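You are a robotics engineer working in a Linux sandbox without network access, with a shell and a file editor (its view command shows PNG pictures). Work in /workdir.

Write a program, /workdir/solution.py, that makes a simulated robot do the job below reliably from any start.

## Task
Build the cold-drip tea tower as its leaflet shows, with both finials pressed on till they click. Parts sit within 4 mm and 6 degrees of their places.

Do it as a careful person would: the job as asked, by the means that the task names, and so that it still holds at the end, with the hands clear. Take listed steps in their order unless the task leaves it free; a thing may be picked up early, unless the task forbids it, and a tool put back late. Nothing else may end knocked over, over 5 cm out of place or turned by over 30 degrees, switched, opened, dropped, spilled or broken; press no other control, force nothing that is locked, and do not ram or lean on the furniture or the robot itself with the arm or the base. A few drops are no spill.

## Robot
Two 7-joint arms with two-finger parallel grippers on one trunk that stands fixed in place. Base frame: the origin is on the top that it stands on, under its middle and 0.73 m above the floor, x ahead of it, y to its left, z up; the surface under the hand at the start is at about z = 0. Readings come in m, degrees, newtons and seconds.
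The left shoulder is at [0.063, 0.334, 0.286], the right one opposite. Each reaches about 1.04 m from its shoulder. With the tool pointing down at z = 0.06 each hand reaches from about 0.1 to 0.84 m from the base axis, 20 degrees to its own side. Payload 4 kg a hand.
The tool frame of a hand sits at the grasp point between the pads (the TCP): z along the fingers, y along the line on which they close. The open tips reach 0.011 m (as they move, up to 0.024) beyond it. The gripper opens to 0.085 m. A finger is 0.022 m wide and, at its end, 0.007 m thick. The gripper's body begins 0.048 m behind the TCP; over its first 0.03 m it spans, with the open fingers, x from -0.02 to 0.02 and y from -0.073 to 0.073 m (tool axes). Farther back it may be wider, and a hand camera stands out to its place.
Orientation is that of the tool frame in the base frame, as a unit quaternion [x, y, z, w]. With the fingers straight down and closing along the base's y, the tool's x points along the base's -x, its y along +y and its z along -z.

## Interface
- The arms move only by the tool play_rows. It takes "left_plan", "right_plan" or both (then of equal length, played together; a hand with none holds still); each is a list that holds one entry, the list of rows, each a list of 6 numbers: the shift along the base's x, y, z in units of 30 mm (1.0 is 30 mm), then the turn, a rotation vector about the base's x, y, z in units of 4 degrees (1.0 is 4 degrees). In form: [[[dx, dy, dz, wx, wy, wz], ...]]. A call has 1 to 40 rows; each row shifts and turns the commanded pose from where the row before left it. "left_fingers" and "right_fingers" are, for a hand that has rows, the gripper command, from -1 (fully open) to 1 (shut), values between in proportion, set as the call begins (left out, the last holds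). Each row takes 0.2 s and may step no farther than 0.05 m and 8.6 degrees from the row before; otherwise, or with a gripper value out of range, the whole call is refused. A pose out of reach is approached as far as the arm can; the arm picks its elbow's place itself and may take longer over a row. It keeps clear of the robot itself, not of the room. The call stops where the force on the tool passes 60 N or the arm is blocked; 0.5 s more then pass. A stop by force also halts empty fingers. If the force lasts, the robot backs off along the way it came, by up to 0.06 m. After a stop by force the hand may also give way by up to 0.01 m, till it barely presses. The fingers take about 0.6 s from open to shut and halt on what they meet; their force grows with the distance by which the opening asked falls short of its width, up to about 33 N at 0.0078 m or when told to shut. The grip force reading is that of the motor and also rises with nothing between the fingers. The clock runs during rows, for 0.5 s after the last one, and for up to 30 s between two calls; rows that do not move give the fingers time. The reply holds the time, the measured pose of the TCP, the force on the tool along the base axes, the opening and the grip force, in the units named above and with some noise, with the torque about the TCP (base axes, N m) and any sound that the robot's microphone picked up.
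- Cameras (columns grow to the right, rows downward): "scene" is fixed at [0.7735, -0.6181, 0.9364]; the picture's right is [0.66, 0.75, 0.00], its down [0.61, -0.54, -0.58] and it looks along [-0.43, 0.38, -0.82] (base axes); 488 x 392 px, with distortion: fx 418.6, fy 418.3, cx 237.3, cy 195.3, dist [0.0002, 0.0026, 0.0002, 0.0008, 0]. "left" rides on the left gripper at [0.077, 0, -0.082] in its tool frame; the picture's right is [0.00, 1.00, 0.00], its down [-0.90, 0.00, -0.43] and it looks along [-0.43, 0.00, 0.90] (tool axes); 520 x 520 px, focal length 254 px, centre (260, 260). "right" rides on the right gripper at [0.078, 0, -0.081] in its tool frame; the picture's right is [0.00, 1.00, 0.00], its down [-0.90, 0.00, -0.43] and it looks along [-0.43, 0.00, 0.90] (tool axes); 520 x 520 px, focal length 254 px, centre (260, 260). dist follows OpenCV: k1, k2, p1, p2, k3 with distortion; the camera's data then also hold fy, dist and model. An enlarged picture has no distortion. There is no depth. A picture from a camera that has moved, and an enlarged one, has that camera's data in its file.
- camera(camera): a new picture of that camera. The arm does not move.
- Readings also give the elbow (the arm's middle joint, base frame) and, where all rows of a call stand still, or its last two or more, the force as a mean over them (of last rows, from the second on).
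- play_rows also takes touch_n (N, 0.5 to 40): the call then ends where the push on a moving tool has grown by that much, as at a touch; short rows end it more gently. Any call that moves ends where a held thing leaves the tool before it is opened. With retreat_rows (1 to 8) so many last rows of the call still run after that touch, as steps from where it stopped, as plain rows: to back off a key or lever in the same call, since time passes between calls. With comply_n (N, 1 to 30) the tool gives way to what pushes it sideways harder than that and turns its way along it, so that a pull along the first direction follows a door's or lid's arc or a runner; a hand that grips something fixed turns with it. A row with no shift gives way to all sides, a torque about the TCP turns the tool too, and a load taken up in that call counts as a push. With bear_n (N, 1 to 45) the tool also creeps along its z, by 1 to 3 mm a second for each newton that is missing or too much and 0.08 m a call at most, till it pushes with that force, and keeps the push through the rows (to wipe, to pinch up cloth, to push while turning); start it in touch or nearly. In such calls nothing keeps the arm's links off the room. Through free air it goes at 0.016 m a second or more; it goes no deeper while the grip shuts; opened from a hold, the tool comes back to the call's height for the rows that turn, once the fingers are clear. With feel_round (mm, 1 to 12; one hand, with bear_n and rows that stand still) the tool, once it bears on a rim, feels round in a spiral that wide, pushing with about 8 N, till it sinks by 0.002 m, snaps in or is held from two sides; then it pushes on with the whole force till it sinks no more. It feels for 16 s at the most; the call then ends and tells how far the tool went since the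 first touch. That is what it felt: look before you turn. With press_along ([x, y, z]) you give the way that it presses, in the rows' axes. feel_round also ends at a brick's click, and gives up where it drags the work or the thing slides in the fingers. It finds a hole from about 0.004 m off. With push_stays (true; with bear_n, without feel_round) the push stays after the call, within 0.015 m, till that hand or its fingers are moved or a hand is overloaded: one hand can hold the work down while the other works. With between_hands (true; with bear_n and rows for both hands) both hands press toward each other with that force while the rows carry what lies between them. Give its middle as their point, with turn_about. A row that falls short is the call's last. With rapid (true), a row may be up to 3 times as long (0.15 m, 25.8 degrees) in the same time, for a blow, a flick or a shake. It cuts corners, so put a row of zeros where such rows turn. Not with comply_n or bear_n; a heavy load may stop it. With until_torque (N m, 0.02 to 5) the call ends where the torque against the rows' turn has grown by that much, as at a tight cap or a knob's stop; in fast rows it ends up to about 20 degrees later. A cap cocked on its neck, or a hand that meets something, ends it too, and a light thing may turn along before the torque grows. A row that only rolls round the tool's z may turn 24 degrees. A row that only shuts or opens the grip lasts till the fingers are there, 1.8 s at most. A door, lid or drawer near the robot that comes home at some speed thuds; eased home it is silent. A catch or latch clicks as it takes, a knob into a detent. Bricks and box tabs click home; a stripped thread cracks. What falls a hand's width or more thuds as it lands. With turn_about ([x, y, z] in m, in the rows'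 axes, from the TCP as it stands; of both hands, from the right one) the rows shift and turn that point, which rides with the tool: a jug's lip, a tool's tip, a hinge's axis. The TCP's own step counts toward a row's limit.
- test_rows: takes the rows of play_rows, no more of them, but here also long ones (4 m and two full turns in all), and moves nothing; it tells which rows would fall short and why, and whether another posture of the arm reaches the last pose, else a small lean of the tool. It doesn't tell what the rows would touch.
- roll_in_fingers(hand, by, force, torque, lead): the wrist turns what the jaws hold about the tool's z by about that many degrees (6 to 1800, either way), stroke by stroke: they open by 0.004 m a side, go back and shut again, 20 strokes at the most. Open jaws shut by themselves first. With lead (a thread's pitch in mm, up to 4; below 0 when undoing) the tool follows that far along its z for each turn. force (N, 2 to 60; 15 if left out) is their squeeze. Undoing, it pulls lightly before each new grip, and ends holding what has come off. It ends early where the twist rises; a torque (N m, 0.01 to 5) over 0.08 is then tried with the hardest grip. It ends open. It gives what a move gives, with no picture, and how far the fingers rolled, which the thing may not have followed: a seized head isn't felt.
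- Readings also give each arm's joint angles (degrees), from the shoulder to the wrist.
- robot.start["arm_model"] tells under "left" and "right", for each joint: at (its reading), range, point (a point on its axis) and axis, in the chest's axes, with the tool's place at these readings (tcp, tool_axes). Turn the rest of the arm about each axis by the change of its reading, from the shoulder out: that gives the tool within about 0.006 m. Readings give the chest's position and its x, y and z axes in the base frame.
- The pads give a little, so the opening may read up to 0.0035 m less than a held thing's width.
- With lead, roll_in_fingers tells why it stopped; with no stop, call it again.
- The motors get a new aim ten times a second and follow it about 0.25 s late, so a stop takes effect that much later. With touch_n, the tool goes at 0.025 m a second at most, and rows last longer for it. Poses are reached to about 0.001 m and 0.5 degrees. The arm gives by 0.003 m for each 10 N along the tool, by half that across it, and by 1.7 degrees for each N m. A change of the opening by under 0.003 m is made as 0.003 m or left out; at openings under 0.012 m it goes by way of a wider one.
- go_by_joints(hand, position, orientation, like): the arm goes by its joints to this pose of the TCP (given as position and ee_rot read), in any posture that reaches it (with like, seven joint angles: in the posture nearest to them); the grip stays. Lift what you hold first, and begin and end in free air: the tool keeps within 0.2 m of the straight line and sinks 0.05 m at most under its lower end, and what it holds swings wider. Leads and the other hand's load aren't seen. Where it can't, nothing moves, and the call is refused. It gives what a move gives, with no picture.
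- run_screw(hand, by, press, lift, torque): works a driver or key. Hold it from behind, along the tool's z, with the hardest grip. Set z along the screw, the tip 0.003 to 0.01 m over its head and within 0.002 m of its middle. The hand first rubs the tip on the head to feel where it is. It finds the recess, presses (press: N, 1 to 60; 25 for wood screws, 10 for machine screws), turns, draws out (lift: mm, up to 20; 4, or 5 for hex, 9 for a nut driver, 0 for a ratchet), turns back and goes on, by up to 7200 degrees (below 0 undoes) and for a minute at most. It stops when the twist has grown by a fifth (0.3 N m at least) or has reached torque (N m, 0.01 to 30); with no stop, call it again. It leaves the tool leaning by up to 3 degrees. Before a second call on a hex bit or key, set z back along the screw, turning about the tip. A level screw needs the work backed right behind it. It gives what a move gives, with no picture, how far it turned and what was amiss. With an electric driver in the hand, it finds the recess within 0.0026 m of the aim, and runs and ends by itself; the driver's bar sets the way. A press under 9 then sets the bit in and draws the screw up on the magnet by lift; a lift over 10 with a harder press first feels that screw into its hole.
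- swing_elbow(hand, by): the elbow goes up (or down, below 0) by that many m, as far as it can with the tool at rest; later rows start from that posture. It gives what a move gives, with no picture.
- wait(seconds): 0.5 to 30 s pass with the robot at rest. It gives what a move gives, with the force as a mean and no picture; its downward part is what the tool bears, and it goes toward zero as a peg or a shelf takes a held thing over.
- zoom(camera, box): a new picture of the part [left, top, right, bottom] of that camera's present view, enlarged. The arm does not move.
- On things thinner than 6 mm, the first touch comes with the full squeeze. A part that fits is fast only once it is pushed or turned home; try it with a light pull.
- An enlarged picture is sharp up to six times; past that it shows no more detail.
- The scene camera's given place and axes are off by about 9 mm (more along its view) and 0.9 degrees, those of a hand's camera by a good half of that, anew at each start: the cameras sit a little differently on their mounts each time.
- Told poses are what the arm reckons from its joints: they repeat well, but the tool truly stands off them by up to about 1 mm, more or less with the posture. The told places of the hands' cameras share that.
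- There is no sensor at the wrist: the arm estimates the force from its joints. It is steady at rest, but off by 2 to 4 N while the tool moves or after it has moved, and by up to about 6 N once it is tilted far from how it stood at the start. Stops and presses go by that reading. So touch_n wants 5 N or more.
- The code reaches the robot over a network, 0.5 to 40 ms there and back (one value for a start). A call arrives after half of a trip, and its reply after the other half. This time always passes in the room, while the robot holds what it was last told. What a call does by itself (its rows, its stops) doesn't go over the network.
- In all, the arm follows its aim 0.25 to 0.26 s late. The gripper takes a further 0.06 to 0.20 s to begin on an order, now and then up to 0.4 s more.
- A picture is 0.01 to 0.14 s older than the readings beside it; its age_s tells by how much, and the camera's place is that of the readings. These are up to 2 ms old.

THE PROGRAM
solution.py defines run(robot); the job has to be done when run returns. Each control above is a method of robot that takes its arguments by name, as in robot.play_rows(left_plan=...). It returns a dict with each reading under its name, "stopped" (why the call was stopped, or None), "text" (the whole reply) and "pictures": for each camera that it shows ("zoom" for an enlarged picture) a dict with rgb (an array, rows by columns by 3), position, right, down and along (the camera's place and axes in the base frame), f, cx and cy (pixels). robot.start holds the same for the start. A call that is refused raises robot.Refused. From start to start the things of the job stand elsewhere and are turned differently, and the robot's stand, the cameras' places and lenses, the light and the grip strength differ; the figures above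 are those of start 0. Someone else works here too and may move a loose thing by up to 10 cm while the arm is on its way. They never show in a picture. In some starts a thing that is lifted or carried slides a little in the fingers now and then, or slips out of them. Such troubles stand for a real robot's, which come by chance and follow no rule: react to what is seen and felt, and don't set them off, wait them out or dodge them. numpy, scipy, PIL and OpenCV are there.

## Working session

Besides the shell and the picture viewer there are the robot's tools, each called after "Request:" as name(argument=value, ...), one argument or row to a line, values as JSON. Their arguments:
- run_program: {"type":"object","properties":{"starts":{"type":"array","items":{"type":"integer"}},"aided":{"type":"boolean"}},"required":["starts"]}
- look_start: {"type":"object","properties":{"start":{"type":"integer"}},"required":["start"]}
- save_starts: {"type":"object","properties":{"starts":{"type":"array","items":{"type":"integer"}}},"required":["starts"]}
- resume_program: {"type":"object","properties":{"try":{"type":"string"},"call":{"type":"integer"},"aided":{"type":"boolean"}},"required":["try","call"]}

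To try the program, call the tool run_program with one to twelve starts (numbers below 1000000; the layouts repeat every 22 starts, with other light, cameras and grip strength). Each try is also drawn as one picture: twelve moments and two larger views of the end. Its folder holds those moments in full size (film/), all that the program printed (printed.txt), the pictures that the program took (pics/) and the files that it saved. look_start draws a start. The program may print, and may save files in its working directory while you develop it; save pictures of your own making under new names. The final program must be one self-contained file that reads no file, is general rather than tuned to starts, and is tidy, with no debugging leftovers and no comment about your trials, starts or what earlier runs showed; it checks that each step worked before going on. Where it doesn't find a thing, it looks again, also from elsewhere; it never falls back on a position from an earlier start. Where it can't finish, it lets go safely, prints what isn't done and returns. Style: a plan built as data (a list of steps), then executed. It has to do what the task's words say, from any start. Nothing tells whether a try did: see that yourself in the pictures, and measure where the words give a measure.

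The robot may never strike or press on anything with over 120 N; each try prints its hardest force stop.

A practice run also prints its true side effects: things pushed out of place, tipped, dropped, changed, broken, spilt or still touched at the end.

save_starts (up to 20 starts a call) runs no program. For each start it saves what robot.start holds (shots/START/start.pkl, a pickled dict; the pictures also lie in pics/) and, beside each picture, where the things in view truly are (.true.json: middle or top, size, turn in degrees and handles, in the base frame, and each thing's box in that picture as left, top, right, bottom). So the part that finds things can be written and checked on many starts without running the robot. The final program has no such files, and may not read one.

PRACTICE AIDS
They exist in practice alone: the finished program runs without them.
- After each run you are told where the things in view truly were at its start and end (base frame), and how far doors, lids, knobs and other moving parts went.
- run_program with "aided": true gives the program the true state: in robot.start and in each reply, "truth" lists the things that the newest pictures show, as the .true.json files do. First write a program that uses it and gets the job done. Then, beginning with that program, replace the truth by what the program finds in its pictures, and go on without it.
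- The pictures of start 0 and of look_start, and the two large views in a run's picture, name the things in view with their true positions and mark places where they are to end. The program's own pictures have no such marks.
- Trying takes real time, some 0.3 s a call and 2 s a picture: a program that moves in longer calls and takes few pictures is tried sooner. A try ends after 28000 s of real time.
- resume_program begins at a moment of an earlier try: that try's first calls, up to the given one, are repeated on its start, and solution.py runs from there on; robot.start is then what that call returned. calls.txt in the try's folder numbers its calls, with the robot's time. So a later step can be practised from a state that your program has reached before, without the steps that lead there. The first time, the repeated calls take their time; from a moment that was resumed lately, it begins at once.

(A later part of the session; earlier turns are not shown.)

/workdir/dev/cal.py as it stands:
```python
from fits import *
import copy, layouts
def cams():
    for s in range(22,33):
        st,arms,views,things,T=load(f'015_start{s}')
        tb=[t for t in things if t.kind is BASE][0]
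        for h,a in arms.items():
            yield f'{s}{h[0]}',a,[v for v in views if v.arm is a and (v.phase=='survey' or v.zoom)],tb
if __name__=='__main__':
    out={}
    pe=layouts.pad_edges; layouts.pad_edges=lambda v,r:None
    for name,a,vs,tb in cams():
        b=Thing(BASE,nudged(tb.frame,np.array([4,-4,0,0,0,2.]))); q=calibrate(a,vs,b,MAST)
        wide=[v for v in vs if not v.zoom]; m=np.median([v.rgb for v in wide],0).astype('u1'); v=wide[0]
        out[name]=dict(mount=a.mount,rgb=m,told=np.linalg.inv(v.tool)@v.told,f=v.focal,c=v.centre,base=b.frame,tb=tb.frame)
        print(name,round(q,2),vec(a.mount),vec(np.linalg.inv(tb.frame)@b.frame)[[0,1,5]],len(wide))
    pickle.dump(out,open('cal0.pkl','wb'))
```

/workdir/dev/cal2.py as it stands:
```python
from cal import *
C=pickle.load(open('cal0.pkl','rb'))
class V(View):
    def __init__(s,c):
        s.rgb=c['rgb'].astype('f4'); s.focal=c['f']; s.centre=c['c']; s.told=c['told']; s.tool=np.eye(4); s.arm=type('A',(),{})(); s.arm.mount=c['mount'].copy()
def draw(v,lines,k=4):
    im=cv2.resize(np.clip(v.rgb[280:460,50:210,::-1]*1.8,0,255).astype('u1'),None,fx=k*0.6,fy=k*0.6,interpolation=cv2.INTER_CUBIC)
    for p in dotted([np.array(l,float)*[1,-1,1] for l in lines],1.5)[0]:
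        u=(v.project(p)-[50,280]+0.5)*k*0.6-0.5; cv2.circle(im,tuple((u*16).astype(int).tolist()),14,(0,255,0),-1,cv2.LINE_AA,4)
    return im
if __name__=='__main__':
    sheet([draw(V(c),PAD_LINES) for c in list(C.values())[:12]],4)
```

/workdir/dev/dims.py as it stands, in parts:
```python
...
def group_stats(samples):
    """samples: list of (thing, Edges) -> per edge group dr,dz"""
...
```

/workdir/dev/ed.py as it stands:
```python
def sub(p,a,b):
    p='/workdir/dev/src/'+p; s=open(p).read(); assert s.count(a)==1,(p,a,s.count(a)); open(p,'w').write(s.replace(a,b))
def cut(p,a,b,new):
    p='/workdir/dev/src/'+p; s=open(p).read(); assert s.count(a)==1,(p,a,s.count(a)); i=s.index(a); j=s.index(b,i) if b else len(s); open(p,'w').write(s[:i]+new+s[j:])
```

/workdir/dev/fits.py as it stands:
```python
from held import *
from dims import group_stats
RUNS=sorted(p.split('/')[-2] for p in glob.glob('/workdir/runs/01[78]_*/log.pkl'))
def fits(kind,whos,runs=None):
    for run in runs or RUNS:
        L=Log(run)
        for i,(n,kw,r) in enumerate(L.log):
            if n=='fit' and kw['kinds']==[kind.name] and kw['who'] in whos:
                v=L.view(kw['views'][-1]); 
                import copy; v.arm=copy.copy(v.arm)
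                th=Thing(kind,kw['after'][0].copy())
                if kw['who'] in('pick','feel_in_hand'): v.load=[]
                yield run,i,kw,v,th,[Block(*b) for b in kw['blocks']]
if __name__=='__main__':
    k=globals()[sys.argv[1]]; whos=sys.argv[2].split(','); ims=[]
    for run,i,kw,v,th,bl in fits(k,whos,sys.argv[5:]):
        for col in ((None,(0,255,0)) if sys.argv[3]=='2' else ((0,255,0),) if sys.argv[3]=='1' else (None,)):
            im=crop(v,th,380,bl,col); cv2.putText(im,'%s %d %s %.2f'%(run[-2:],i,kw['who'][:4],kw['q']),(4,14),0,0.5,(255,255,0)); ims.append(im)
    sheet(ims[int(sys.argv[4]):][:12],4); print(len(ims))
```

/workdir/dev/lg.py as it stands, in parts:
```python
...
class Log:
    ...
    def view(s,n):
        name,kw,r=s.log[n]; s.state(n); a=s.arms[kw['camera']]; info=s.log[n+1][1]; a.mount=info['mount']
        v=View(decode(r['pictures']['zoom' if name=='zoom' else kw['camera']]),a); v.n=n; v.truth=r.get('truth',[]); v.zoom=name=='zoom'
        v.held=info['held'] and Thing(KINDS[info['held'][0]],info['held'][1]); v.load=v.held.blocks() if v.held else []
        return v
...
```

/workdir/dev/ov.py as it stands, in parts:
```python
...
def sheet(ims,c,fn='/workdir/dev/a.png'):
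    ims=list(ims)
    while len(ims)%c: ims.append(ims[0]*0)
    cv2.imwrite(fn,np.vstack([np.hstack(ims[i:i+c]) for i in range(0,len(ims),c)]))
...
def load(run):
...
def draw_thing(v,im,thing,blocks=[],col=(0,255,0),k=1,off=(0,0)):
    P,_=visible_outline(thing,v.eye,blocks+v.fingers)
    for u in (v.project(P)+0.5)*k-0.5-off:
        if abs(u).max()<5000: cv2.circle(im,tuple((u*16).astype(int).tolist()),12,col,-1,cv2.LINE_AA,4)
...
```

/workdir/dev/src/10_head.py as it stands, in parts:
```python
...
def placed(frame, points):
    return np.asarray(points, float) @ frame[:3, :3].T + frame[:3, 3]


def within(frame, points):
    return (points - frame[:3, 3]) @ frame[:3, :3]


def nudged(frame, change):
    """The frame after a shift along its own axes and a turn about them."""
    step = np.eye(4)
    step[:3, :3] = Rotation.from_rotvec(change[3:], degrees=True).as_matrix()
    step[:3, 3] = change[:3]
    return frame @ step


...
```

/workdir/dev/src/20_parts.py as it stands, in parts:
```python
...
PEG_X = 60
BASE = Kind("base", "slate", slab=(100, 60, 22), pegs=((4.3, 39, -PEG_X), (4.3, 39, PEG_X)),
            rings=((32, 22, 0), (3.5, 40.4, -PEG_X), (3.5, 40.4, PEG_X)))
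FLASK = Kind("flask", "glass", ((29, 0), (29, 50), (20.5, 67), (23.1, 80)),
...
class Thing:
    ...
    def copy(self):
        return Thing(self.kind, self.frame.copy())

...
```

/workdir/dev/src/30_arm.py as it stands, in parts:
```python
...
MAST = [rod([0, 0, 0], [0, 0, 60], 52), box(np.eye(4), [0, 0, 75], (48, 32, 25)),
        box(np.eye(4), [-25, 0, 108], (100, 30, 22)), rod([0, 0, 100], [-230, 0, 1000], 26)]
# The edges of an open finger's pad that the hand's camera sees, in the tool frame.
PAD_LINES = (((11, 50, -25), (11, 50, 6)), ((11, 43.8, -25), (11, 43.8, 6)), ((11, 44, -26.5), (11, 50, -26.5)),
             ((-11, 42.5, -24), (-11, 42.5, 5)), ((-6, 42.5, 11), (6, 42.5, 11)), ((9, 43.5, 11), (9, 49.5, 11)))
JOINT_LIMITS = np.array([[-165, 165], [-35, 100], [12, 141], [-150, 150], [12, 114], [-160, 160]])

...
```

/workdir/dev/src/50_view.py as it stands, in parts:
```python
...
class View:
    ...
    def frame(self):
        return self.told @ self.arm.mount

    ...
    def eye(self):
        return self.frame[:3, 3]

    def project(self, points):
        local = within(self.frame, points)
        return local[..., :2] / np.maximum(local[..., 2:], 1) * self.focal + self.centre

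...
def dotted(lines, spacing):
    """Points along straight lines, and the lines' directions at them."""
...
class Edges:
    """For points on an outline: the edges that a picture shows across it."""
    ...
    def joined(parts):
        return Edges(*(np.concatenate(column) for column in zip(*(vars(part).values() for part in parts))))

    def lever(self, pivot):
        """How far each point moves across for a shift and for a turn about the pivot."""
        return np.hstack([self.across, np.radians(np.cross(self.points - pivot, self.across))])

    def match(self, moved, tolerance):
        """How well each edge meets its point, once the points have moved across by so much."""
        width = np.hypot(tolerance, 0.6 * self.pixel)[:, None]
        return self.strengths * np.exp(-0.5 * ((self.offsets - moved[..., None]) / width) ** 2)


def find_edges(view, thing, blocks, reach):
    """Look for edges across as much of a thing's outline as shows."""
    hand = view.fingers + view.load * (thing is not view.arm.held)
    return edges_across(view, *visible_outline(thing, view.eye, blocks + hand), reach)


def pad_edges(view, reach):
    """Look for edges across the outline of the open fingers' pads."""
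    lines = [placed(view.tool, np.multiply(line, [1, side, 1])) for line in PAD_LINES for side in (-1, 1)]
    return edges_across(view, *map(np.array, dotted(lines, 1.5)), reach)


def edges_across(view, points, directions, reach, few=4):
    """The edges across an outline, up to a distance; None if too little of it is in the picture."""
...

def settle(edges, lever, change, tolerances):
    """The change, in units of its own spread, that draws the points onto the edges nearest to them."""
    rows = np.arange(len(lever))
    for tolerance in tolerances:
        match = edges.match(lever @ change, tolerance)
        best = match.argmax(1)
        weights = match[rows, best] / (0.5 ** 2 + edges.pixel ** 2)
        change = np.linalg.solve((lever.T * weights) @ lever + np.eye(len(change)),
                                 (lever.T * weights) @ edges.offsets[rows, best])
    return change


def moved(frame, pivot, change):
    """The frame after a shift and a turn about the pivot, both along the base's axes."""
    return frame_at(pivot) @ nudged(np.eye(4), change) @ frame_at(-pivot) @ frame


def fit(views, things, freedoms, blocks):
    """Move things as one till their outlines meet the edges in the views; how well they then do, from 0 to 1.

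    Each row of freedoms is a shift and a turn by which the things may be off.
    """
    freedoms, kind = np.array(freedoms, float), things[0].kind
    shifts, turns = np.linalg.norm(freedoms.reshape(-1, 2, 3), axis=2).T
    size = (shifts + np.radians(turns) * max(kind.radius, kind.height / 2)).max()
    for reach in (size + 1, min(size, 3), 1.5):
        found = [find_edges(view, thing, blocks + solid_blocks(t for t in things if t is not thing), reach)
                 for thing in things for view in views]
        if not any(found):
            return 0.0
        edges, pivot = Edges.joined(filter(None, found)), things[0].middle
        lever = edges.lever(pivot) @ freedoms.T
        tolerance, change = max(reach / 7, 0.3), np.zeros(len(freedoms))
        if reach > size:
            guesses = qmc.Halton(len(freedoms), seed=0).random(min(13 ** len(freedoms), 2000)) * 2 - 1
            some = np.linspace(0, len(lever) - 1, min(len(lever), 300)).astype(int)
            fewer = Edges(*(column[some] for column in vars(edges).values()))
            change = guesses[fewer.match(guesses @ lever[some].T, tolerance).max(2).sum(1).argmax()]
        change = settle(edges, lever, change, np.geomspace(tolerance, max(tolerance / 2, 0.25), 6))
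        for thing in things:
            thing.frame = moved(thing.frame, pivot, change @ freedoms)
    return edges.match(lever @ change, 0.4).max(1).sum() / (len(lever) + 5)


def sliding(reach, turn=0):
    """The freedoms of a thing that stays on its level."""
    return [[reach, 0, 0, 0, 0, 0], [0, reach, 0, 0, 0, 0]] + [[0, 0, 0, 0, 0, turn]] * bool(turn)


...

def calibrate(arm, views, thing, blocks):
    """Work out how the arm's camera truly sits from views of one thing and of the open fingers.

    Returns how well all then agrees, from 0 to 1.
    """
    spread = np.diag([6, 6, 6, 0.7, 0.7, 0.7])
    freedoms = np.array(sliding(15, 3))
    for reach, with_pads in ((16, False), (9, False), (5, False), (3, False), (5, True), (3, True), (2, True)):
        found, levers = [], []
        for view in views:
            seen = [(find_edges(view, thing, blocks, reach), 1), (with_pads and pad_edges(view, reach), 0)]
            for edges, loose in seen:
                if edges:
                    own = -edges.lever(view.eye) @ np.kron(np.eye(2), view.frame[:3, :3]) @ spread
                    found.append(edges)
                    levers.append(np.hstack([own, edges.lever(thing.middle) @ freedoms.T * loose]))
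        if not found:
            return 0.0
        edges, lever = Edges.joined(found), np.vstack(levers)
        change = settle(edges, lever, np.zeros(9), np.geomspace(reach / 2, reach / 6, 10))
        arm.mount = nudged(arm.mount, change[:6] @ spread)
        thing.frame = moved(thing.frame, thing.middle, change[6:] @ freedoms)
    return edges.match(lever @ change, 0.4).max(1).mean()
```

View /workdir/dev/a.png

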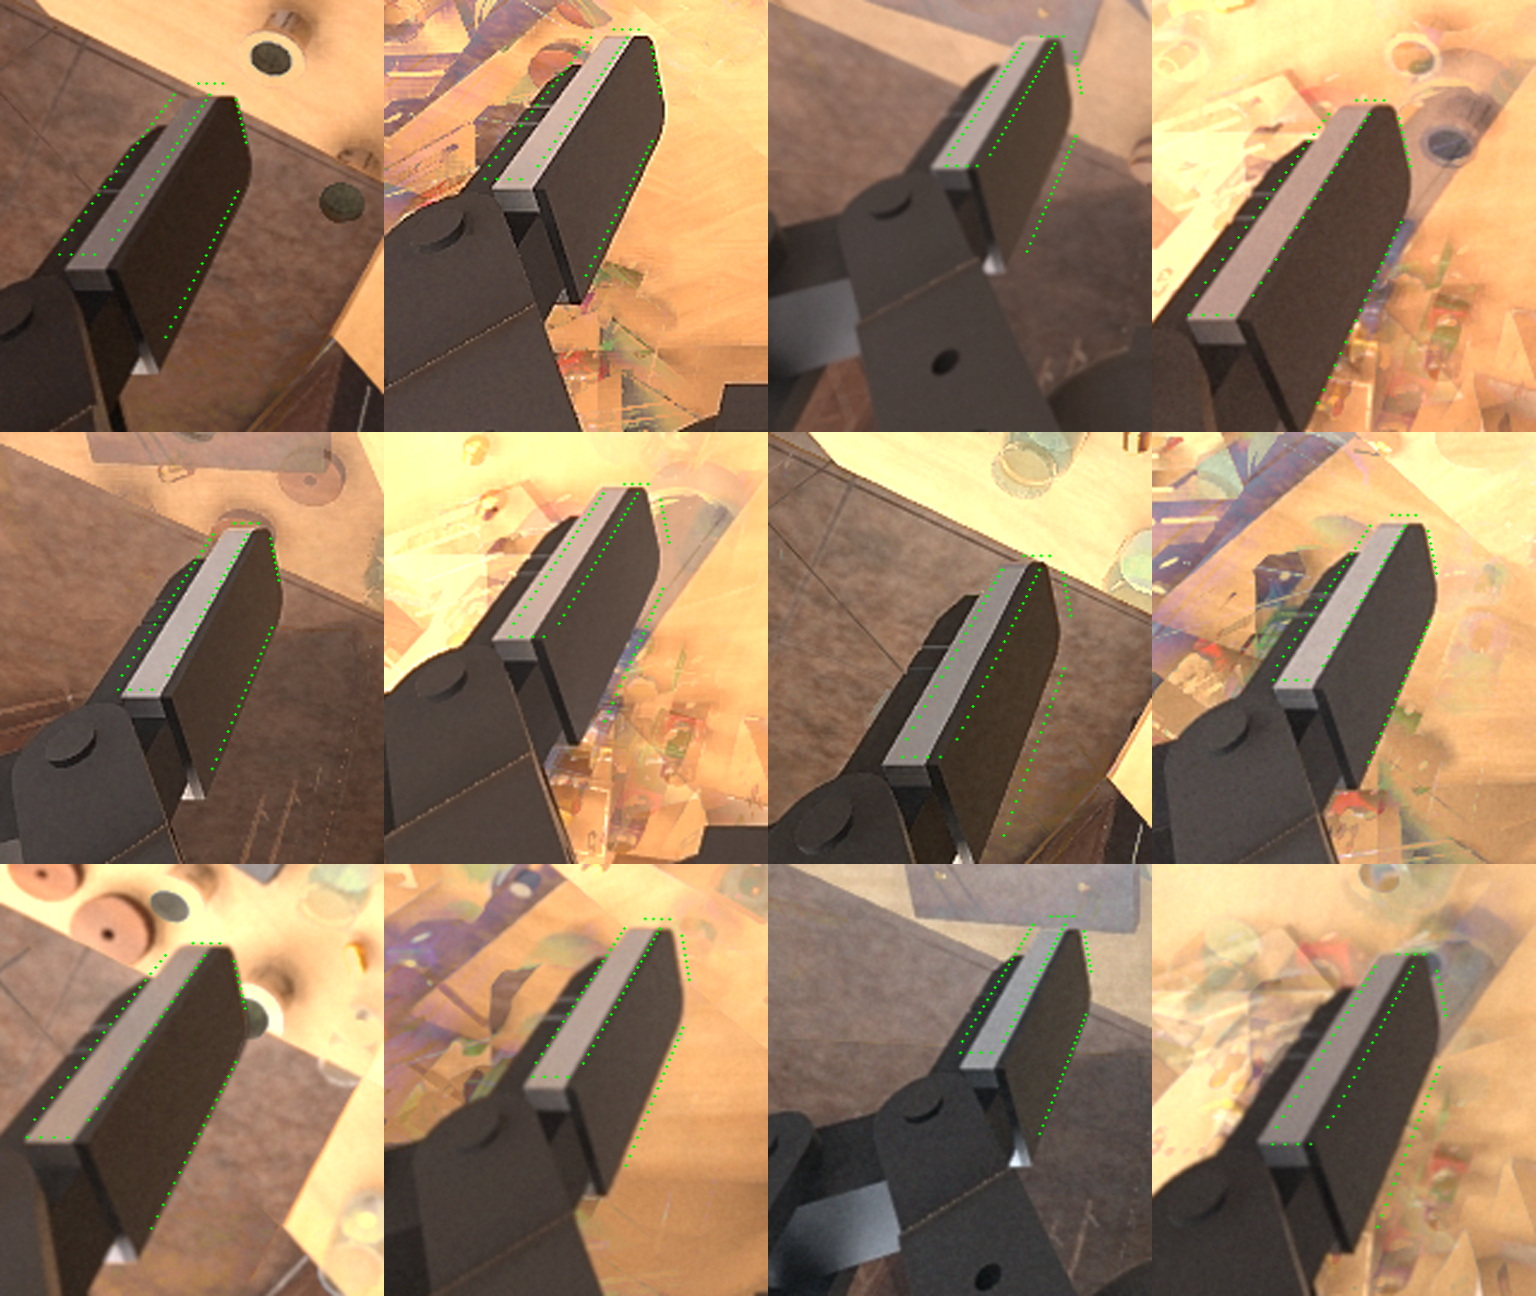

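```bash
cd /workdir/dev; cat > cal3.py <<'EOF'
from cal2 import *
LINES=np.array([((11, 50, -25), (11, 50, 5)), ((11, 43.8, -25), (11, 43.8, 5)), ((11, 44.5, -27), (11, 49.5, -27)),
             ((-11, 42.5, -24), (-11, 42.5, 4)), ((-6, 42.5, 11), (6, 42.5, 11)), ((9.5, 44, 10), (9.5, 49, 10))],float)
AX=[1,1,2,1,2,2]
Vs=[V(c) for c in C.values()]
def ed(v,reach):
    P=[];D=[];I=[]
    for j,l in enumerate(LINES):
        for s in(-1,1):
            p,d=dotted([l*[1,s,1]],1.5); P+=p;D+=d;I+=[(j,s)]*len(p)
    e=edges_across(v,np.array(P),np.array(D),reach); assert len(e.points)==len(P); return e,np.array(I)
sp=np.diag([3,3,3,.4,.4,.4])
for it in range(6):
    R=[];Q=[]
    for v in Vs:
        for reach in ((6,3,2) if it==0 else (2,)):
            e,I=ed(v,reach); lever=-e.lever(v.eye)@np.kron(np.eye(2),v.frame[:3,:3])@sp; ch=np.zeros(6)
            if reach==6:
                g=np.c_[qmc.Halton(3,seed=0).random(3000)*3-1.5,np.zeros((3000,3))]; ch=g[e.match(g@lever.T,0.7).max(2).sum(1).argmax()]
            ch=settle(e,lever,ch,np.geomspace(0.8,0.4,8)); v.arm.mount=nudged(v.arm.mount,ch@sp)
        e,I=ed(v,2); m=e.match(np.zeros(len(I)),0.6); o=e.offsets[np.arange(len(I)),m.argmax(1)]
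        a=np.array([x[AX[j]]*(s if AX[j]==1 else 1) for x,(j,s) in zip(e.across,I)])
        R.append(np.c_[I[:,0],a,o,m.max(1)]); Q.append(e.match(np.zeros(len(I)),0.3).max(1).mean())
    R=np.vstack(R); out=[]
    for j in range(len(LINES)):
        _,a,o,w=R[R[:,0]==j].T; d=(w*a*o).sum()/(w*a*a).sum(); out.append((round(d,2),round(np.sqrt((w*(o-a*d)**2).sum()/w.sum()),2),round(w.mean(),2)))
        if j not in (3,): LINES[j,:,AX[j]]+=d
    print(np.array(out).tolist(),np.mean(Q).round(2),np.min(Q).round(2))
print(LINES.round(2).tolist())
# where the base-only and the pad calibration put the point between the tips
D=np.array([placed(v.frame,within(c['told']@c['mount'],np.array([0,0,0.]))) for v,c in zip(Vs,C.values())])
print('tcp shift mean',D.mean(0),'sd',D.std(0)); print('mount mean',np.mean([vec(v.arm.mount) for v in Vs],0))
sheet([draw(v,LINES) for v in Vs[:8]],4)
EOF
python cal3.py
```

```text
[[-0.73, 0.28, 0.59], [0.21, 0.06, 0.96], [0.31, 0.08, 0.92], [0.13, 0.1, 0.96], [-0.26, 0.06, 0.98], [-0.27, 0.17, 0.92]] 0.71 0.68
[[-0.1, 0.1, 0.97], [0.01, 0.05, 0.99], [0.03, 0.06, 0.99], [0.14, 0.1, 0.96], [-0.01, 0.05, 0.99], [-0.05, 0.16, 0.95]] 0.95 0.91
[[-0.04, 0.09, 0.97], [-0.03, 0.05, 0.99], [0.01, 0.06, 0.99], [0.12, 0.1, 0.97], [0.02, 0.05, 0.99], [-0.06, 0.16, 0.95]] 0.96 0.92
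[[-0.03, 0.09, 0.97], [-0.03, 0.05, 0.99], [0.01, 0.06, 0.99], [0.1, 0.1, 0.97], [0.02, 0.05, 0.99], [-0.05, 0.17, 0.95]] 0.96 0.92
[[-0.03, 0.09, 0.97], [-0.02, 0.05, 0.99], [0.01, 0.06, 0.99], [0.08, 0.1, 0.97], [0.02, 0.05, 0.99], [-0.04, 0.17, 0.95]] 0.97 0.93
[[-0.02, 0.09, 0.97], [-0.02, 0.05, 1.0], [0.01, 0.06, 0.99], [0.07, 0.09, 0.98], [0.02, 0.05, 0.99], [-0.03, 0.17, 0.95]] 0.97 0.93
[[[11.0, 49.06, -25.0], [11.0, 49.06, 5.0]], [[11.0, 43.92, -25.0], [11.0, 43.92, 5.0]], [[11.0, 44.5, -26.62], [11.0, 49.5, -26.62]], [[-11.0, 42.5, -24.0], [-11.0, 42.5, 4.0]], [[-6.0, 42.5, 10.81], [6.0, 42.5, 10.81]], [[9.5, 44.0, 9.51], [9.5, 49.0, 9.51]]]
tcp shift mean [-0.41 -0.09  1.6 ] sd [1.14 1.07 0.37]
mount mean [ 0.22  0.07  0.43  0.23  0.17 -0.17]
```

View /workdir/dev/a.png

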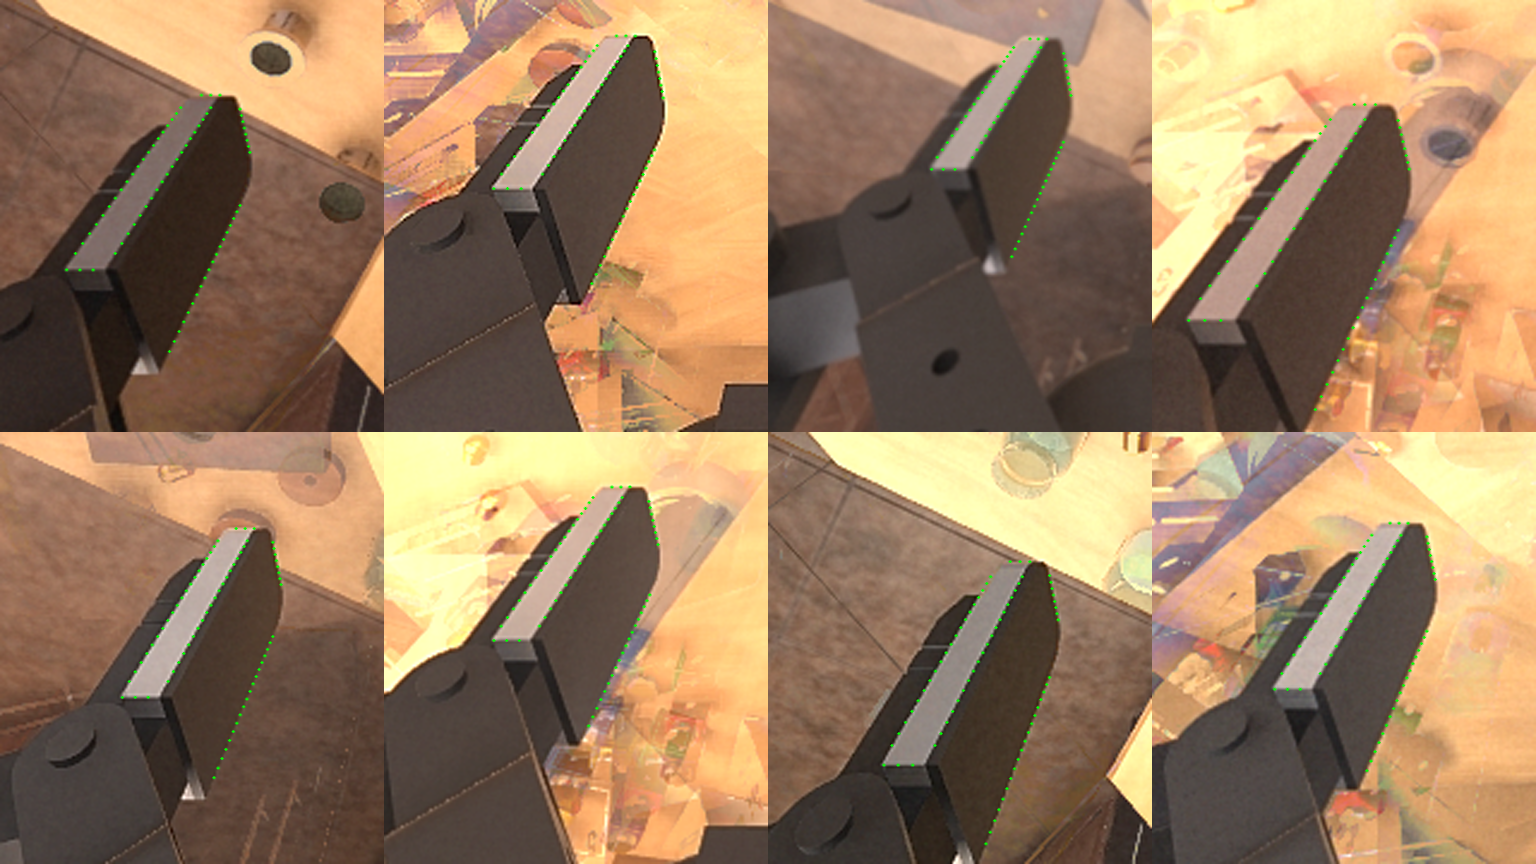

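```bash
cd /workdir/dev; python - <<'EOF'
from ed import *
cut('30_arm.py','PAD_LINES =','JOINT_LIMITS =','''PAD_LINES = (((11, 49.05, -25), (11, 49.05, 5)), ((11, 43.9, -25), (11, 43.9, 5)), ((-11, 42.5, -24), (-11, 42.5, 4)),
             ((11, 44.5, -26.4), (11, 49, -26.4)), ((-6, 42.5, 11), (6, 42.5, 11)), ((9.5, 44, 9.7), (9.5, 48.5, 9.7)))
''')
p='50_view.py'
sub(p,'''        tolerance, change = max(reach / 7, 0.3), np.zeros(len(freedoms))
        if reach > size:
            guesses = qmc.Halton(len(freedoms), seed=0).random(min(13 ** len(freedoms), 2000)) * 2 - 1
            some = np.linspace(0, len(lever) - 1, min(len(lever), 300)).astype(int)
            fewer = Edges(*(column[some] for column in vars(edges).values()))
            change = guesses[fewer.match(guesses @ lever[some].T, tolerance).max(2).sum(1).argmax()]
''','''        tolerance = max(reach / 7, 0.3)
        change = best_guess(edges, lever, tolerance) if reach > size else np.zeros(len(freedoms))
''')
sub(p,'''def settle(''','''def best_guess(edges, lever, tolerance):
    """Of many changes within their spreads, the one that brings the most points onto edges."""
    count = lever.shape[1]
    guesses = qmc.Halton(count, seed=0).random(min(30 * 5 ** count, 2500)) * 2 - 1
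    some = np.linspace(0, len(lever) - 1, min(len(lever), 300)).astype(int)
    fewer = Edges(*(column[some] for column in vars(edges).values()))
    return guesses[fewer.match(guesses @ lever[some].T, tolerance).max(2).sum(1).argmax()]


def settle(''')
cut(p,'def calibrate(',None,'''def calibrate(arm, views, thing, blocks):
    """Work out how the arm's camera truly sits, from views of the open fingers and of one thing.

    Returns how well the thing's outline then meets the edges, from 0 to 1.
    """
    spread, freedoms = np.diag([16, 16, 20, 0.5, 0.5, 0.5]), np.array(sliding(15, 3))

    def lever(view, edges, loose):
        own = -edges.lever(view.eye) @ np.kron(np.eye(2), view.frame[:3, :3]) @ spread
        return np.hstack([own, edges.lever(thing.middle) @ freedoms.T * loose])

    def gathered(reach, pad_reach):
        found = [(view, pad_edges(view, pad_reach), 0) for view in views]
        found += [(view, find_edges(view, thing, blocks, reach), 1) for view in views if reach]
        found = [each for each in found if each[1]]
        return Edges.joined(edges for _, edges, _ in found), np.vstack([lever(*each) for each in found])

    for share, reach in ((1, 22), (0.3, 8)):
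        edges, levers = gathered(0, reach)
        shift = best_guess(edges, levers[:, :3] * share, reach / 10) * share
        arm.mount = nudged(arm.mount, np.append(shift, [0, 0, 0]) @ spread)
    fit(views, [thing], freedoms, blocks)
    for reach in (9, 6, 4, 3, 2):
        change = settle(*gathered(reach, 2), np.zeros(9), np.geomspace(reach / 2, reach / 6, 10))
        arm.mount = nudged(arm.mount, change[:6] @ spread)
        thing.frame = moved(thing.frame, thing.middle, change[6:] @ freedoms)
    return fit(views, [thing], sliding(1), blocks)
''')
EOF
cat > cal4.py <<'EOF'
from cal import *
C=pickle.load(open('cal0.pkl','rb')); S=[]; E=[]
for name,a,vs,tb in cams():
    b=Thing(BASE,nudged(tb.frame,np.array([4,-4,0,0,0,2.]))); q=calibrate(a,vs,b,MAST)
    e=Edges.joined([x for x in (pad_edges(v,2) for v in vs) if x]); qp=e.match(np.zeros(len(e.points)),0.3).max(1).mean()
    per=[]
    for v in vs:
        if v.zoom:
            c=Thing(BASE,b.frame.copy()); fit([v],[c],sliding(2,1),[]); per.append(np.linalg.norm(c.foot-b.foot)); S.append((c,find_edges(v,c,[],2)))
    E.append(np.r_[(tb.foot-b.foot)[:2],np.mean(np.square(per))**.5])
    print(name,round(q,2),'pads %.2f'%qp,vec(a.mount),vec(np.linalg.inv(tb.frame)@b.frame)[[0,1,5]],np.round(per,1))
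print(np.mean(E,0),np.std(E,0)); group_stats(S)
EOF
time python cal4.py
```

```text
22l 0.73 pads 0.51 [ 4.83 -3.65 -0.19 -0.17  0.31 -0.06] [ 1.23  0.27 -0.02] [1.  0.2 0.3 0.3 0.5]
22r 0.66 pads 0.76 [-0.96  8.    1.92  0.04  0.49 -0.27] [ 0.17 -1.3  -0.03] [0.3 0.4 0.5 0.6 0.3]
23l 0.7 pads 0.56 [  1.19   5.99 -10.31   0.35  -0.42  -0.4 ] [ 1.31  1.55 -0.24] [0.2 0.4 0.1 0.1 0.2]
23r 0.73 pads 0.73 [-0.26 -2.04 13.73  0.08 -0.23 -0.02] [ 0.87 -0.88 -0.48] [0.7 0.3 0.1 0.5 0.1]
24l 0.75 pads 0.44 [-1.   -3.63 -3.23  0.17  0.79  0.13] [-0.24  1.1  -0.14] [0.9 0.9 0.5 0.1 0.8]
24r 0.66 pads 0.76 [ 2.92  2.2  -2.72 -0.55  0.16 -0.06] [ 0.42 -1.02  0.08] [0.1 0.5 0.1 0.6 0.3]
25l 0.77 pads 0.44 [-3.36 -8.05  5.51  0.2   0.17 -0.17] [-1.65 -0.36 -0.26] [0.5 0.2 0.1 0.2 0.4]
25r 0.75 pads 0.74 [ 0.72 -3.68 -2.95  0.04  0.03 -0.05] [ 0.02 -0.03 -0.34] [0.3 0.2 0.1 0.3 0.5]
26l 0.77 pads 0.38 [ 2.04  1.16 11.24  0.1  -0.21 -0.4 ] [1.29 0.94 0.16] [0.2 0.2 0.2 0.1 0.2]
26r 0.74 pads 0.61 [-2.94  1.43 -0.63 -0.03 -0.03 -0.71] [ 0.5  -0.57  0.2 ] [0.5 0.2 0.3 0.3 0.1]
27l 0.76 pads 0.44 [ -2.85  -0.85 -12.    -0.28  -0.52   0.42] [ 1.59 -0.9   0.01] [0.1 0.4 0.5 0.4 0.2]
27r 0.68 pads 0.64 [-3.79 -1.61  6.71 -0.17  0.23 -0.06] [-1.   -0.35 -0.03] [0.8 0.5 0.2 0.2 0.3]
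28l 0.79 pads 0.36 [ -0.1    2.94 -11.13   0.38   0.53  -0.07] [-0.28  2.1  -0.21] [0.6 0.5 0.1 0.1 0.2]
28r 0.74 pads 0.68 [ 0.73 -2.17 -3.09  0.17  0.61 -0.12] [-0.22 -0.78  0.06] [0.3 0.5 0.2 0.6 0.1]
29l 0.66 pads 0.57 [-0.51 -0.37  4.59  0.08 -0.02 -0.19] [ 1.48 -1.6   0.25] [0.6 0.1 0.3 0.3 0.5]
29r 0.79 pads 0.70 [ 1.67 -5.4  -0.3   0.57  0.24 -0.34] [0.45 0.4  0.16] [0.1 0.2 0.4 0.5 0.1]
30l 0.76 pads 0.41 [ 5.06 -1.66 -6.07  0.15 -0.87  0.04] [ 0.64  0.98 -0.19] [0.3 0.3 0.4 0.7 0.3]
30r 0.76 pads 0.71 [  0.14   1.01 -11.31  -0.27  -0.09  -0.58] [-1.34 -0.53 -0.26] [0.3 1.5 0.5 0.  0.2]
31l 0.75 pads 0.54 [ 7.34  0.11  3.43 -0.28  0.42 -0.19] [ 2.11  0.76 -0.02] [0.3 0.3 0.2 0.3 0.2]
31r 0.78 pads 0.69 [ 0.44  0.07 -1.73 -0.14  0.58 -0.14] [ 0.72 -1.08 -0.09] [0.1 0.2 0.2 0.3 0.2]
32l 0.58 pads 0.49 [-1.44  4.71 -4.16 -1.    0.41  0.53] [ 1.13 -1.98  0.09] [0.8 1.5 0.5 1.4 0.1]
32r 0.78 pads 0.66 [-2.02  3.4   4.69 -0.08  0.68 -0.09] [-0.09  0.97  0.16] [0.2 0.6 0.5 0.6 0.1]
[-0.26 -0.19  0.42] [1.   1.05 0.19]
('base', 'ring', 3.5, 40.4) n 3520 dr 0.02 dz 0.29 rms 0.39 match 0.70
('base', 'ring', 32, 22) n 5500 dr 0.30 dz 0.44 rms 0.21 match 0.68
('base', 'sil', '[]', 0) n 1760 dr -0.17 dz 0.00 rms 0.48 match 0.54
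('base', 'slab', 'corner', 0) n 472 dr -0.27 dz 0.00 rms 0.23 match 0.79
('base', 'slab', 'end', 0) n 440 dr 0.01 dz -0.70 rms 0.15 match 0.91
('base', 'slab', 'end', 22) n 6388 dr -0.06 dz -0.23 rms 0.20 match 0.89
('base', 'slab', 'side', 0) n 1391 dr -0.04 dz 0.07 rms 0.19 match 0.90
('base', 'slab', 'side', 22) n 10924 dr -0.04 dz -0.27 rms 0.20 match 0.90
real	0m37.451s
user	0m53.143s
sys	0m0.261s
```

```bash
cd /workdir/dev; python - <<'EOF'
from ed import *
p='50_view.py'
sub(p,'''    """Look for edges across the outline of the open fingers' pads."""
    lines = [placed(view.tool, np.multiply(line, [1, side, 1])) for line in PAD_LINES for side in (-1, 1)]
    return edges_across(view, *map(np.array, dotted(lines, 1.5)), reach)
''','''    """Look for the edges of the open fingers' pads; they count much, as no error of the arm enters them."""
    lines = [placed(view.tool, np.multiply(line, [1, side, 1])) for line in PAD_LINES for side in (-1, 1)]
    if edges := edges_across(view, *map(np.array, dotted(lines, 1.5)), reach):
        edges.strengths *= 20
    return edges
''')
EOF
sed -i 's/.max(1).mean()$/.max(1).mean()\/20/' cal4.py; python cal4.py
```

```text
22l 0.64 pads 0.68 [ 4.37 -3.84  1.13 -0.12  0.36 -0.1 ] [1.1  0.21 0.01] [1.6 0.3 0.  0.8 1.4]
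22r 0.64 pads 0.81 [-1.07  7.81  2.49  0.03  0.51 -0.29] [ 0.14 -1.27  0.03] [0.5 0.4 0.6 0.3 0.3]
23l 0.63 pads 0.61 [ 1.6   5.65 -9.05  0.39 -0.49 -0.29] [ 1.51  1.41 -0.36] [0.8 1.1 0.4 0.3 0.3]
23r 0.67 pads 0.86 [-0.33 -2.28 14.69  0.11 -0.23 -0.04] [ 0.85 -0.85 -0.46] [0.7 0.4 0.3 0.6 0.2]
24l 0.65 pads 0.68 [-1.49 -3.92 -1.42  0.16  0.87  0.05] [-0.04  0.97 -0.05] [2.2 1.7 0.2 0.7 1.3]
24r 0.62 pads 0.87 [ 3.33  1.89 -1.88 -0.59  0.08  0.07] [ 0.35 -0.86 -0.07] [0.5 0.8 0.4 1.  0.8]
25l 0.61 pads 0.63 [-2.14 -9.85  6.51  0.03 -0.07 -0.1 ] [-1.21  0.02 -0.42] [1.2 0.4 0.1 0.5 0.5]
25r 0.69 pads 0.82 [ 0.73 -4.2  -1.92  0.01  0.03 -0.03] [ 0.23 -0.09 -0.37] [0.3 0.3 0.1 0.5 0.7]
26l 0.54 pads 0.56 [ 3.07  2.63 13.85  0.58 -0.27 -0.56] [2.25 0.87 0.1 ] [1.8 0.4 0.8 0.8 0.1]
26r 0.67 pads 0.73 [-2.79  0.7   0.65 -0.05 -0.04 -0.68] [ 0.59 -0.51  0.18] [0.3 0.6 0.3 0.5 0.4]
27l 0.65 pads 0.57 [ -2.4   -3.28 -11.23  -0.61  -0.57   0.2 ] [ 1.51 -1.24  0.08] [1.  0.2 0.4 0.7 0.4]
27r 0.59 pads 0.81 [-3.84 -1.83  8.17 -0.12  0.21 -0.13] [-0.83 -0.43  0.04] [0.9 0.2 0.  0.8 0.9]
28l 0.62 pads 0.56 [-1.59  3.78 -9.1   0.55  0.77 -0.04] [-0.02  2.22 -0.11] [1.7 1.9 0.6 1.  0.8]
28r 0.67 pads 0.79 [ 0.98 -2.74 -1.89  0.14  0.57 -0.06] [-0.15 -0.64 -0.03] [0.6 0.4 0.3 1.3 0.4]
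29l 0.63 pads 0.66 [-0.09 -0.71  5.41  0.13 -0.06 -0.1 ] [ 1.05 -1.93  0.1 ] [1.4 0.6 0.1 0.5 0.2]
29r 0.75 pads 0.78 [ 1.62 -5.71  0.57  0.57  0.24 -0.33] [0.28 0.37 0.15] [0.2 0.1 0.3 0.6 0.2]
30l 0.62 pads 0.53 [ 4.17 -0.28 -4.02  0.49 -0.8   0.2 ] [ 0.94  1.21 -0.17] [1.2 0.9 0.2 1.8 0.9]
30r 0.74 pads 0.72 [  0.1    0.99 -10.76  -0.24  -0.07  -0.64] [-1.3  -0.53 -0.2 ] [0.2 1.3 0.5 0.2 0.2]
31l 0.65 pads 0.60 [ 7.37 -0.7   4.85 -0.29  0.41 -0.18] [1.7  0.76 0.03] [0.7 0.1 0.3 0.8 0.7]
31r 0.72 pads 0.78 [ 0.29 -0.21 -0.73 -0.14  0.61 -0.21] [ 0.55 -0.97 -0.03] [0.5 0.5 0.3 0.4 0.4]
32l 0.5 pads 0.54 [-2.65  5.23 -1.47 -0.78  0.5   0.49] [ 1.07 -1.88  0.08] [1.2 1.1 1.3 0.5 1. ]
32r 0.68 pads 0.79 [-2.15  2.45  6.38 -0.15  0.7  -0.17] [0.15 0.93 0.17] [1.  0.3 0.7 0.8 0.6]
[-0.19 -0.04  0.73] [0.96 1.1  0.28]
('base', 'ring', 3.5, 40.4) n 3520 dr -0.03 dz -0.27 rms 0.34 match 0.74
('base', 'ring', 32, 22) n 5500 dr 0.23 dz -0.13 rms 0.22 match 0.78
('base', 'sil', '[]', 0) n 1760 dr -0.18 dz 0.00 rms 0.48 match 0.53
('base', 'slab', 'corner', 0) n 472 dr -0.48 dz 0.00 rms 0.26 match 0.58
('base', 'slab', 'end', 0) n 439 dr -0.14 dz -0.85 rms 0.19 match 0.89
('base', 'slab', 'end', 22) n 6375 dr -0.13 dz -1.01 rms 0.29 match 0.54
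('base', 'slab', 'side', 0) n 1391 dr -0.21 dz -0.63 rms 0.26 match 0.82
('base', 'slab', 'side', 22) n 10918 dr -0.17 dz -0.77 rms 0.23 match 0.72
```

```bash
cd /workdir/dev; python - <<'EOF'
from ed import *
sub('20_parts.py','''slab=(100, 60, 22), pegs=((4.3, 39, -PEG_X), (4.3, 39, PEG_X)),
            rings=((32, 22, 0), (3.5, 40.4, -PEG_X), (3.5, 40.4, PEG_X)))''','''slab=(99.9, 59.9, 21), pegs=((4.5, 39, -PEG_X), (4.5, 39, PEG_X)),
            rings=((32.3, 22, 0), (3.5, 40, -PEG_X), (3.5, 40, PEG_X)))''')
EOF
cat >> cal4.py <<'EOF'
EOF
python cal4.py | tail -31 | cut -c1-120; python - <<'EOF'
from cal import *
ims=[]
for name,a,vs,tb in itertools.islice(cams(),0,6):
    b=Thing(BASE,tb.frame.copy()); calibrate(a,vs,b,MAST); z=[v for v in vs if v.zoom]
    for v in z[:2]:
        u=v.project(placed(b.frame,[60,0,30])); k=6; off=(u+.5)*k-.5-190
        im=cv2.warpAffine(v.rgb[:,:,::-1].astype("u1"),np.array([[k,0,0.5*k-0.5-off[0]],[0,k,0.5*k-0.5-off[1]]]),(380,380),flags=cv2.INTER_CUBIC); draw_thing(v,im,b,[],(0,255,0),k,off); ims.append(im)
sheet(ims[:8],4)
EOF
```

```text
22l 0.71 pads 0.68 [ 4.37 -3.85  1.16 -0.12  0.37 -0.08] [1.26 0.24 0.01] [1.5 0.2 0.2 0.5 0.9]
22r 0.7 pads 0.81 [-1.03  7.85  2.49  0.06  0.5  -0.27] [ 0.19 -1.21 -0.05] [0.4 0.2 0.4 0.6 0.4]
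23l 0.7 pads 0.61 [ 1.52  5.63 -8.97  0.4  -0.48 -0.35] [ 1.38  1.49 -0.32] [0.5 0.7 0.1 0.2 0.3]
23r 0.74 pads 0.86 [-0.33 -2.31 14.72  0.09 -0.22 -0.02] [ 0.98 -0.94 -0.45] [1.  0.2 0.3 0.7 0.2]
24l 0.7 pads 0.68 [-1.45 -3.92 -1.4   0.17  0.86  0.08] [ 0.13  1.04 -0.04] [2.  1.4 0.1 0.3 1.1]
24r 0.68 pads 0.86 [ 3.21  1.98 -1.9  -0.54  0.1  -0.01] [ 0.34 -0.96  0.01] [0.3 0.6 0.2 0.5 0.4]
25l 0.7 pads 0.63 [-2.21 -9.94  6.54 -0.03 -0.01 -0.07] [-1.18 -0.69 -0.4 ] [0.6 0.1 0.2 0.8 1.2]
25r 0.76 pads 0.82 [ 0.73 -4.18 -1.91  0.03  0.03 -0.03] [ 0.13 -0.02 -0.38] [0.3 0.2 0.1 0.3 0.4]
26l 0.63 pads 0.56 [ 3.04  2.59 13.86  0.56 -0.28 -0.6 ] [1.88 0.95 0.29] [1.3 0.3 0.4 0.7 0.3]
26r 0.76 pads 0.73 [-2.82  0.68  0.67 -0.06 -0.04 -0.71] [ 0.64 -0.57  0.18] [0.6 0.3 0.3 0.3 0.2]
27l 0.71 pads 0.57 [ -2.39  -3.26 -11.19  -0.6   -0.55   0.24] [ 1.69 -0.94  0.12] [0.6 0.5 0.4 0.8 0.6]
27r 0.65 pads 0.81 [-3.86 -1.83  8.19 -0.1   0.24 -0.11] [-0.98 -0.33  0.04] [0.9 0.1 0.1 0.6 0.7]
28l 0.65 pads 0.56 [-1.58  3.8  -9.06  0.59  0.78 -0.01] [ 0.2   2.3  -0.17] [1.5 1.6 0.4 0.7 0.2]
28r 0.76 pads 0.79 [ 0.93 -2.72 -1.88  0.16  0.58 -0.09] [-0.19 -0.72  0.  ] [0.4 0.3 0.3 0.7 0.2]
29l 0.68 pads 0.66 [-0.07 -0.77  5.6   0.15 -0.06 -0.08] [ 1.15 -2.03  0.12] [1.6 0.8 0.1 0.4 0.2]
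29r 0.82 pads 0.78 [ 1.64 -5.68  0.59  0.59  0.23 -0.33] [0.45 0.36 0.14] [0.1 0.1 0.3 0.6 0.1]
30l 0.66 pads 0.53 [ 4.23 -0.28 -3.95  0.5  -0.81  0.22] [ 0.81  1.29 -0.24] [0.8 0.5 0.4 1.6 0.7]
30r 0.78 pads 0.71 [  0.1    0.99 -10.65  -0.23  -0.07  -0.65] [-1.28 -0.53 -0.19] [0.3 1.3 0.6 0.1 0.2]
31l 0.75 pads 0.60 [ 7.35 -0.74  4.91 -0.31  0.41 -0.19] [ 1.89  0.72 -0.01] [0.5 0.  0.1 0.5 0.1]
31r 0.79 pads 0.78 [ 0.31 -0.18 -0.71 -0.12  0.6  -0.19] [ 0.63 -1.07 -0.05] [0.1 0.2 0.2 0.4 0.3]
32l 0.54 pads 0.54 [-2.6   5.17 -1.47 -0.82  0.51  0.56] [ 2.08 -2.05 -0.06] [1.2 0.1 1.7 1.3 0.5]
32r 0.76 pads 0.79 [-2.14  2.49  6.37 -0.13  0.71 -0.15] [0.02 0.98 0.19] [0.5 0.3 0.7 0.3 0.2]
[-0.15 -0.05  0.61] [1.1  1.11 0.27]
('base', 'ring', 3.5, 40) n 3520 dr -0.02 dz -0.04 rms 0.33 match 0.76
('base', 'ring', 32.3, 22) n 5610 dr -0.07 dz -0.20 rms 0.16 match 0.87
('base', 'sil', '[]', 0) n 1760 dr -0.29 dz 0.00 rms 0.42 match 0.51
('base', 'slab', 'corner', 0) n 393 dr -0.47 dz 0.00 rms 0.22 match 0.62
('base', 'slab', 'end', 0) n 439 dr -0.08 dz -0.58 rms 0.16 match 0.92
('base', 'slab', 'end', 21) n 6384 dr -0.14 dz -0.25 rms 0.23 match 0.83
('base', 'slab', 'side', 0) n 1391 dr -0.08 dz 0.06 rms 0.20 match 0.88
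('base', 'slab', 'side', 21) n 10925 dr -0.10 dz -0.10 rms 0.22 match 0.88
```

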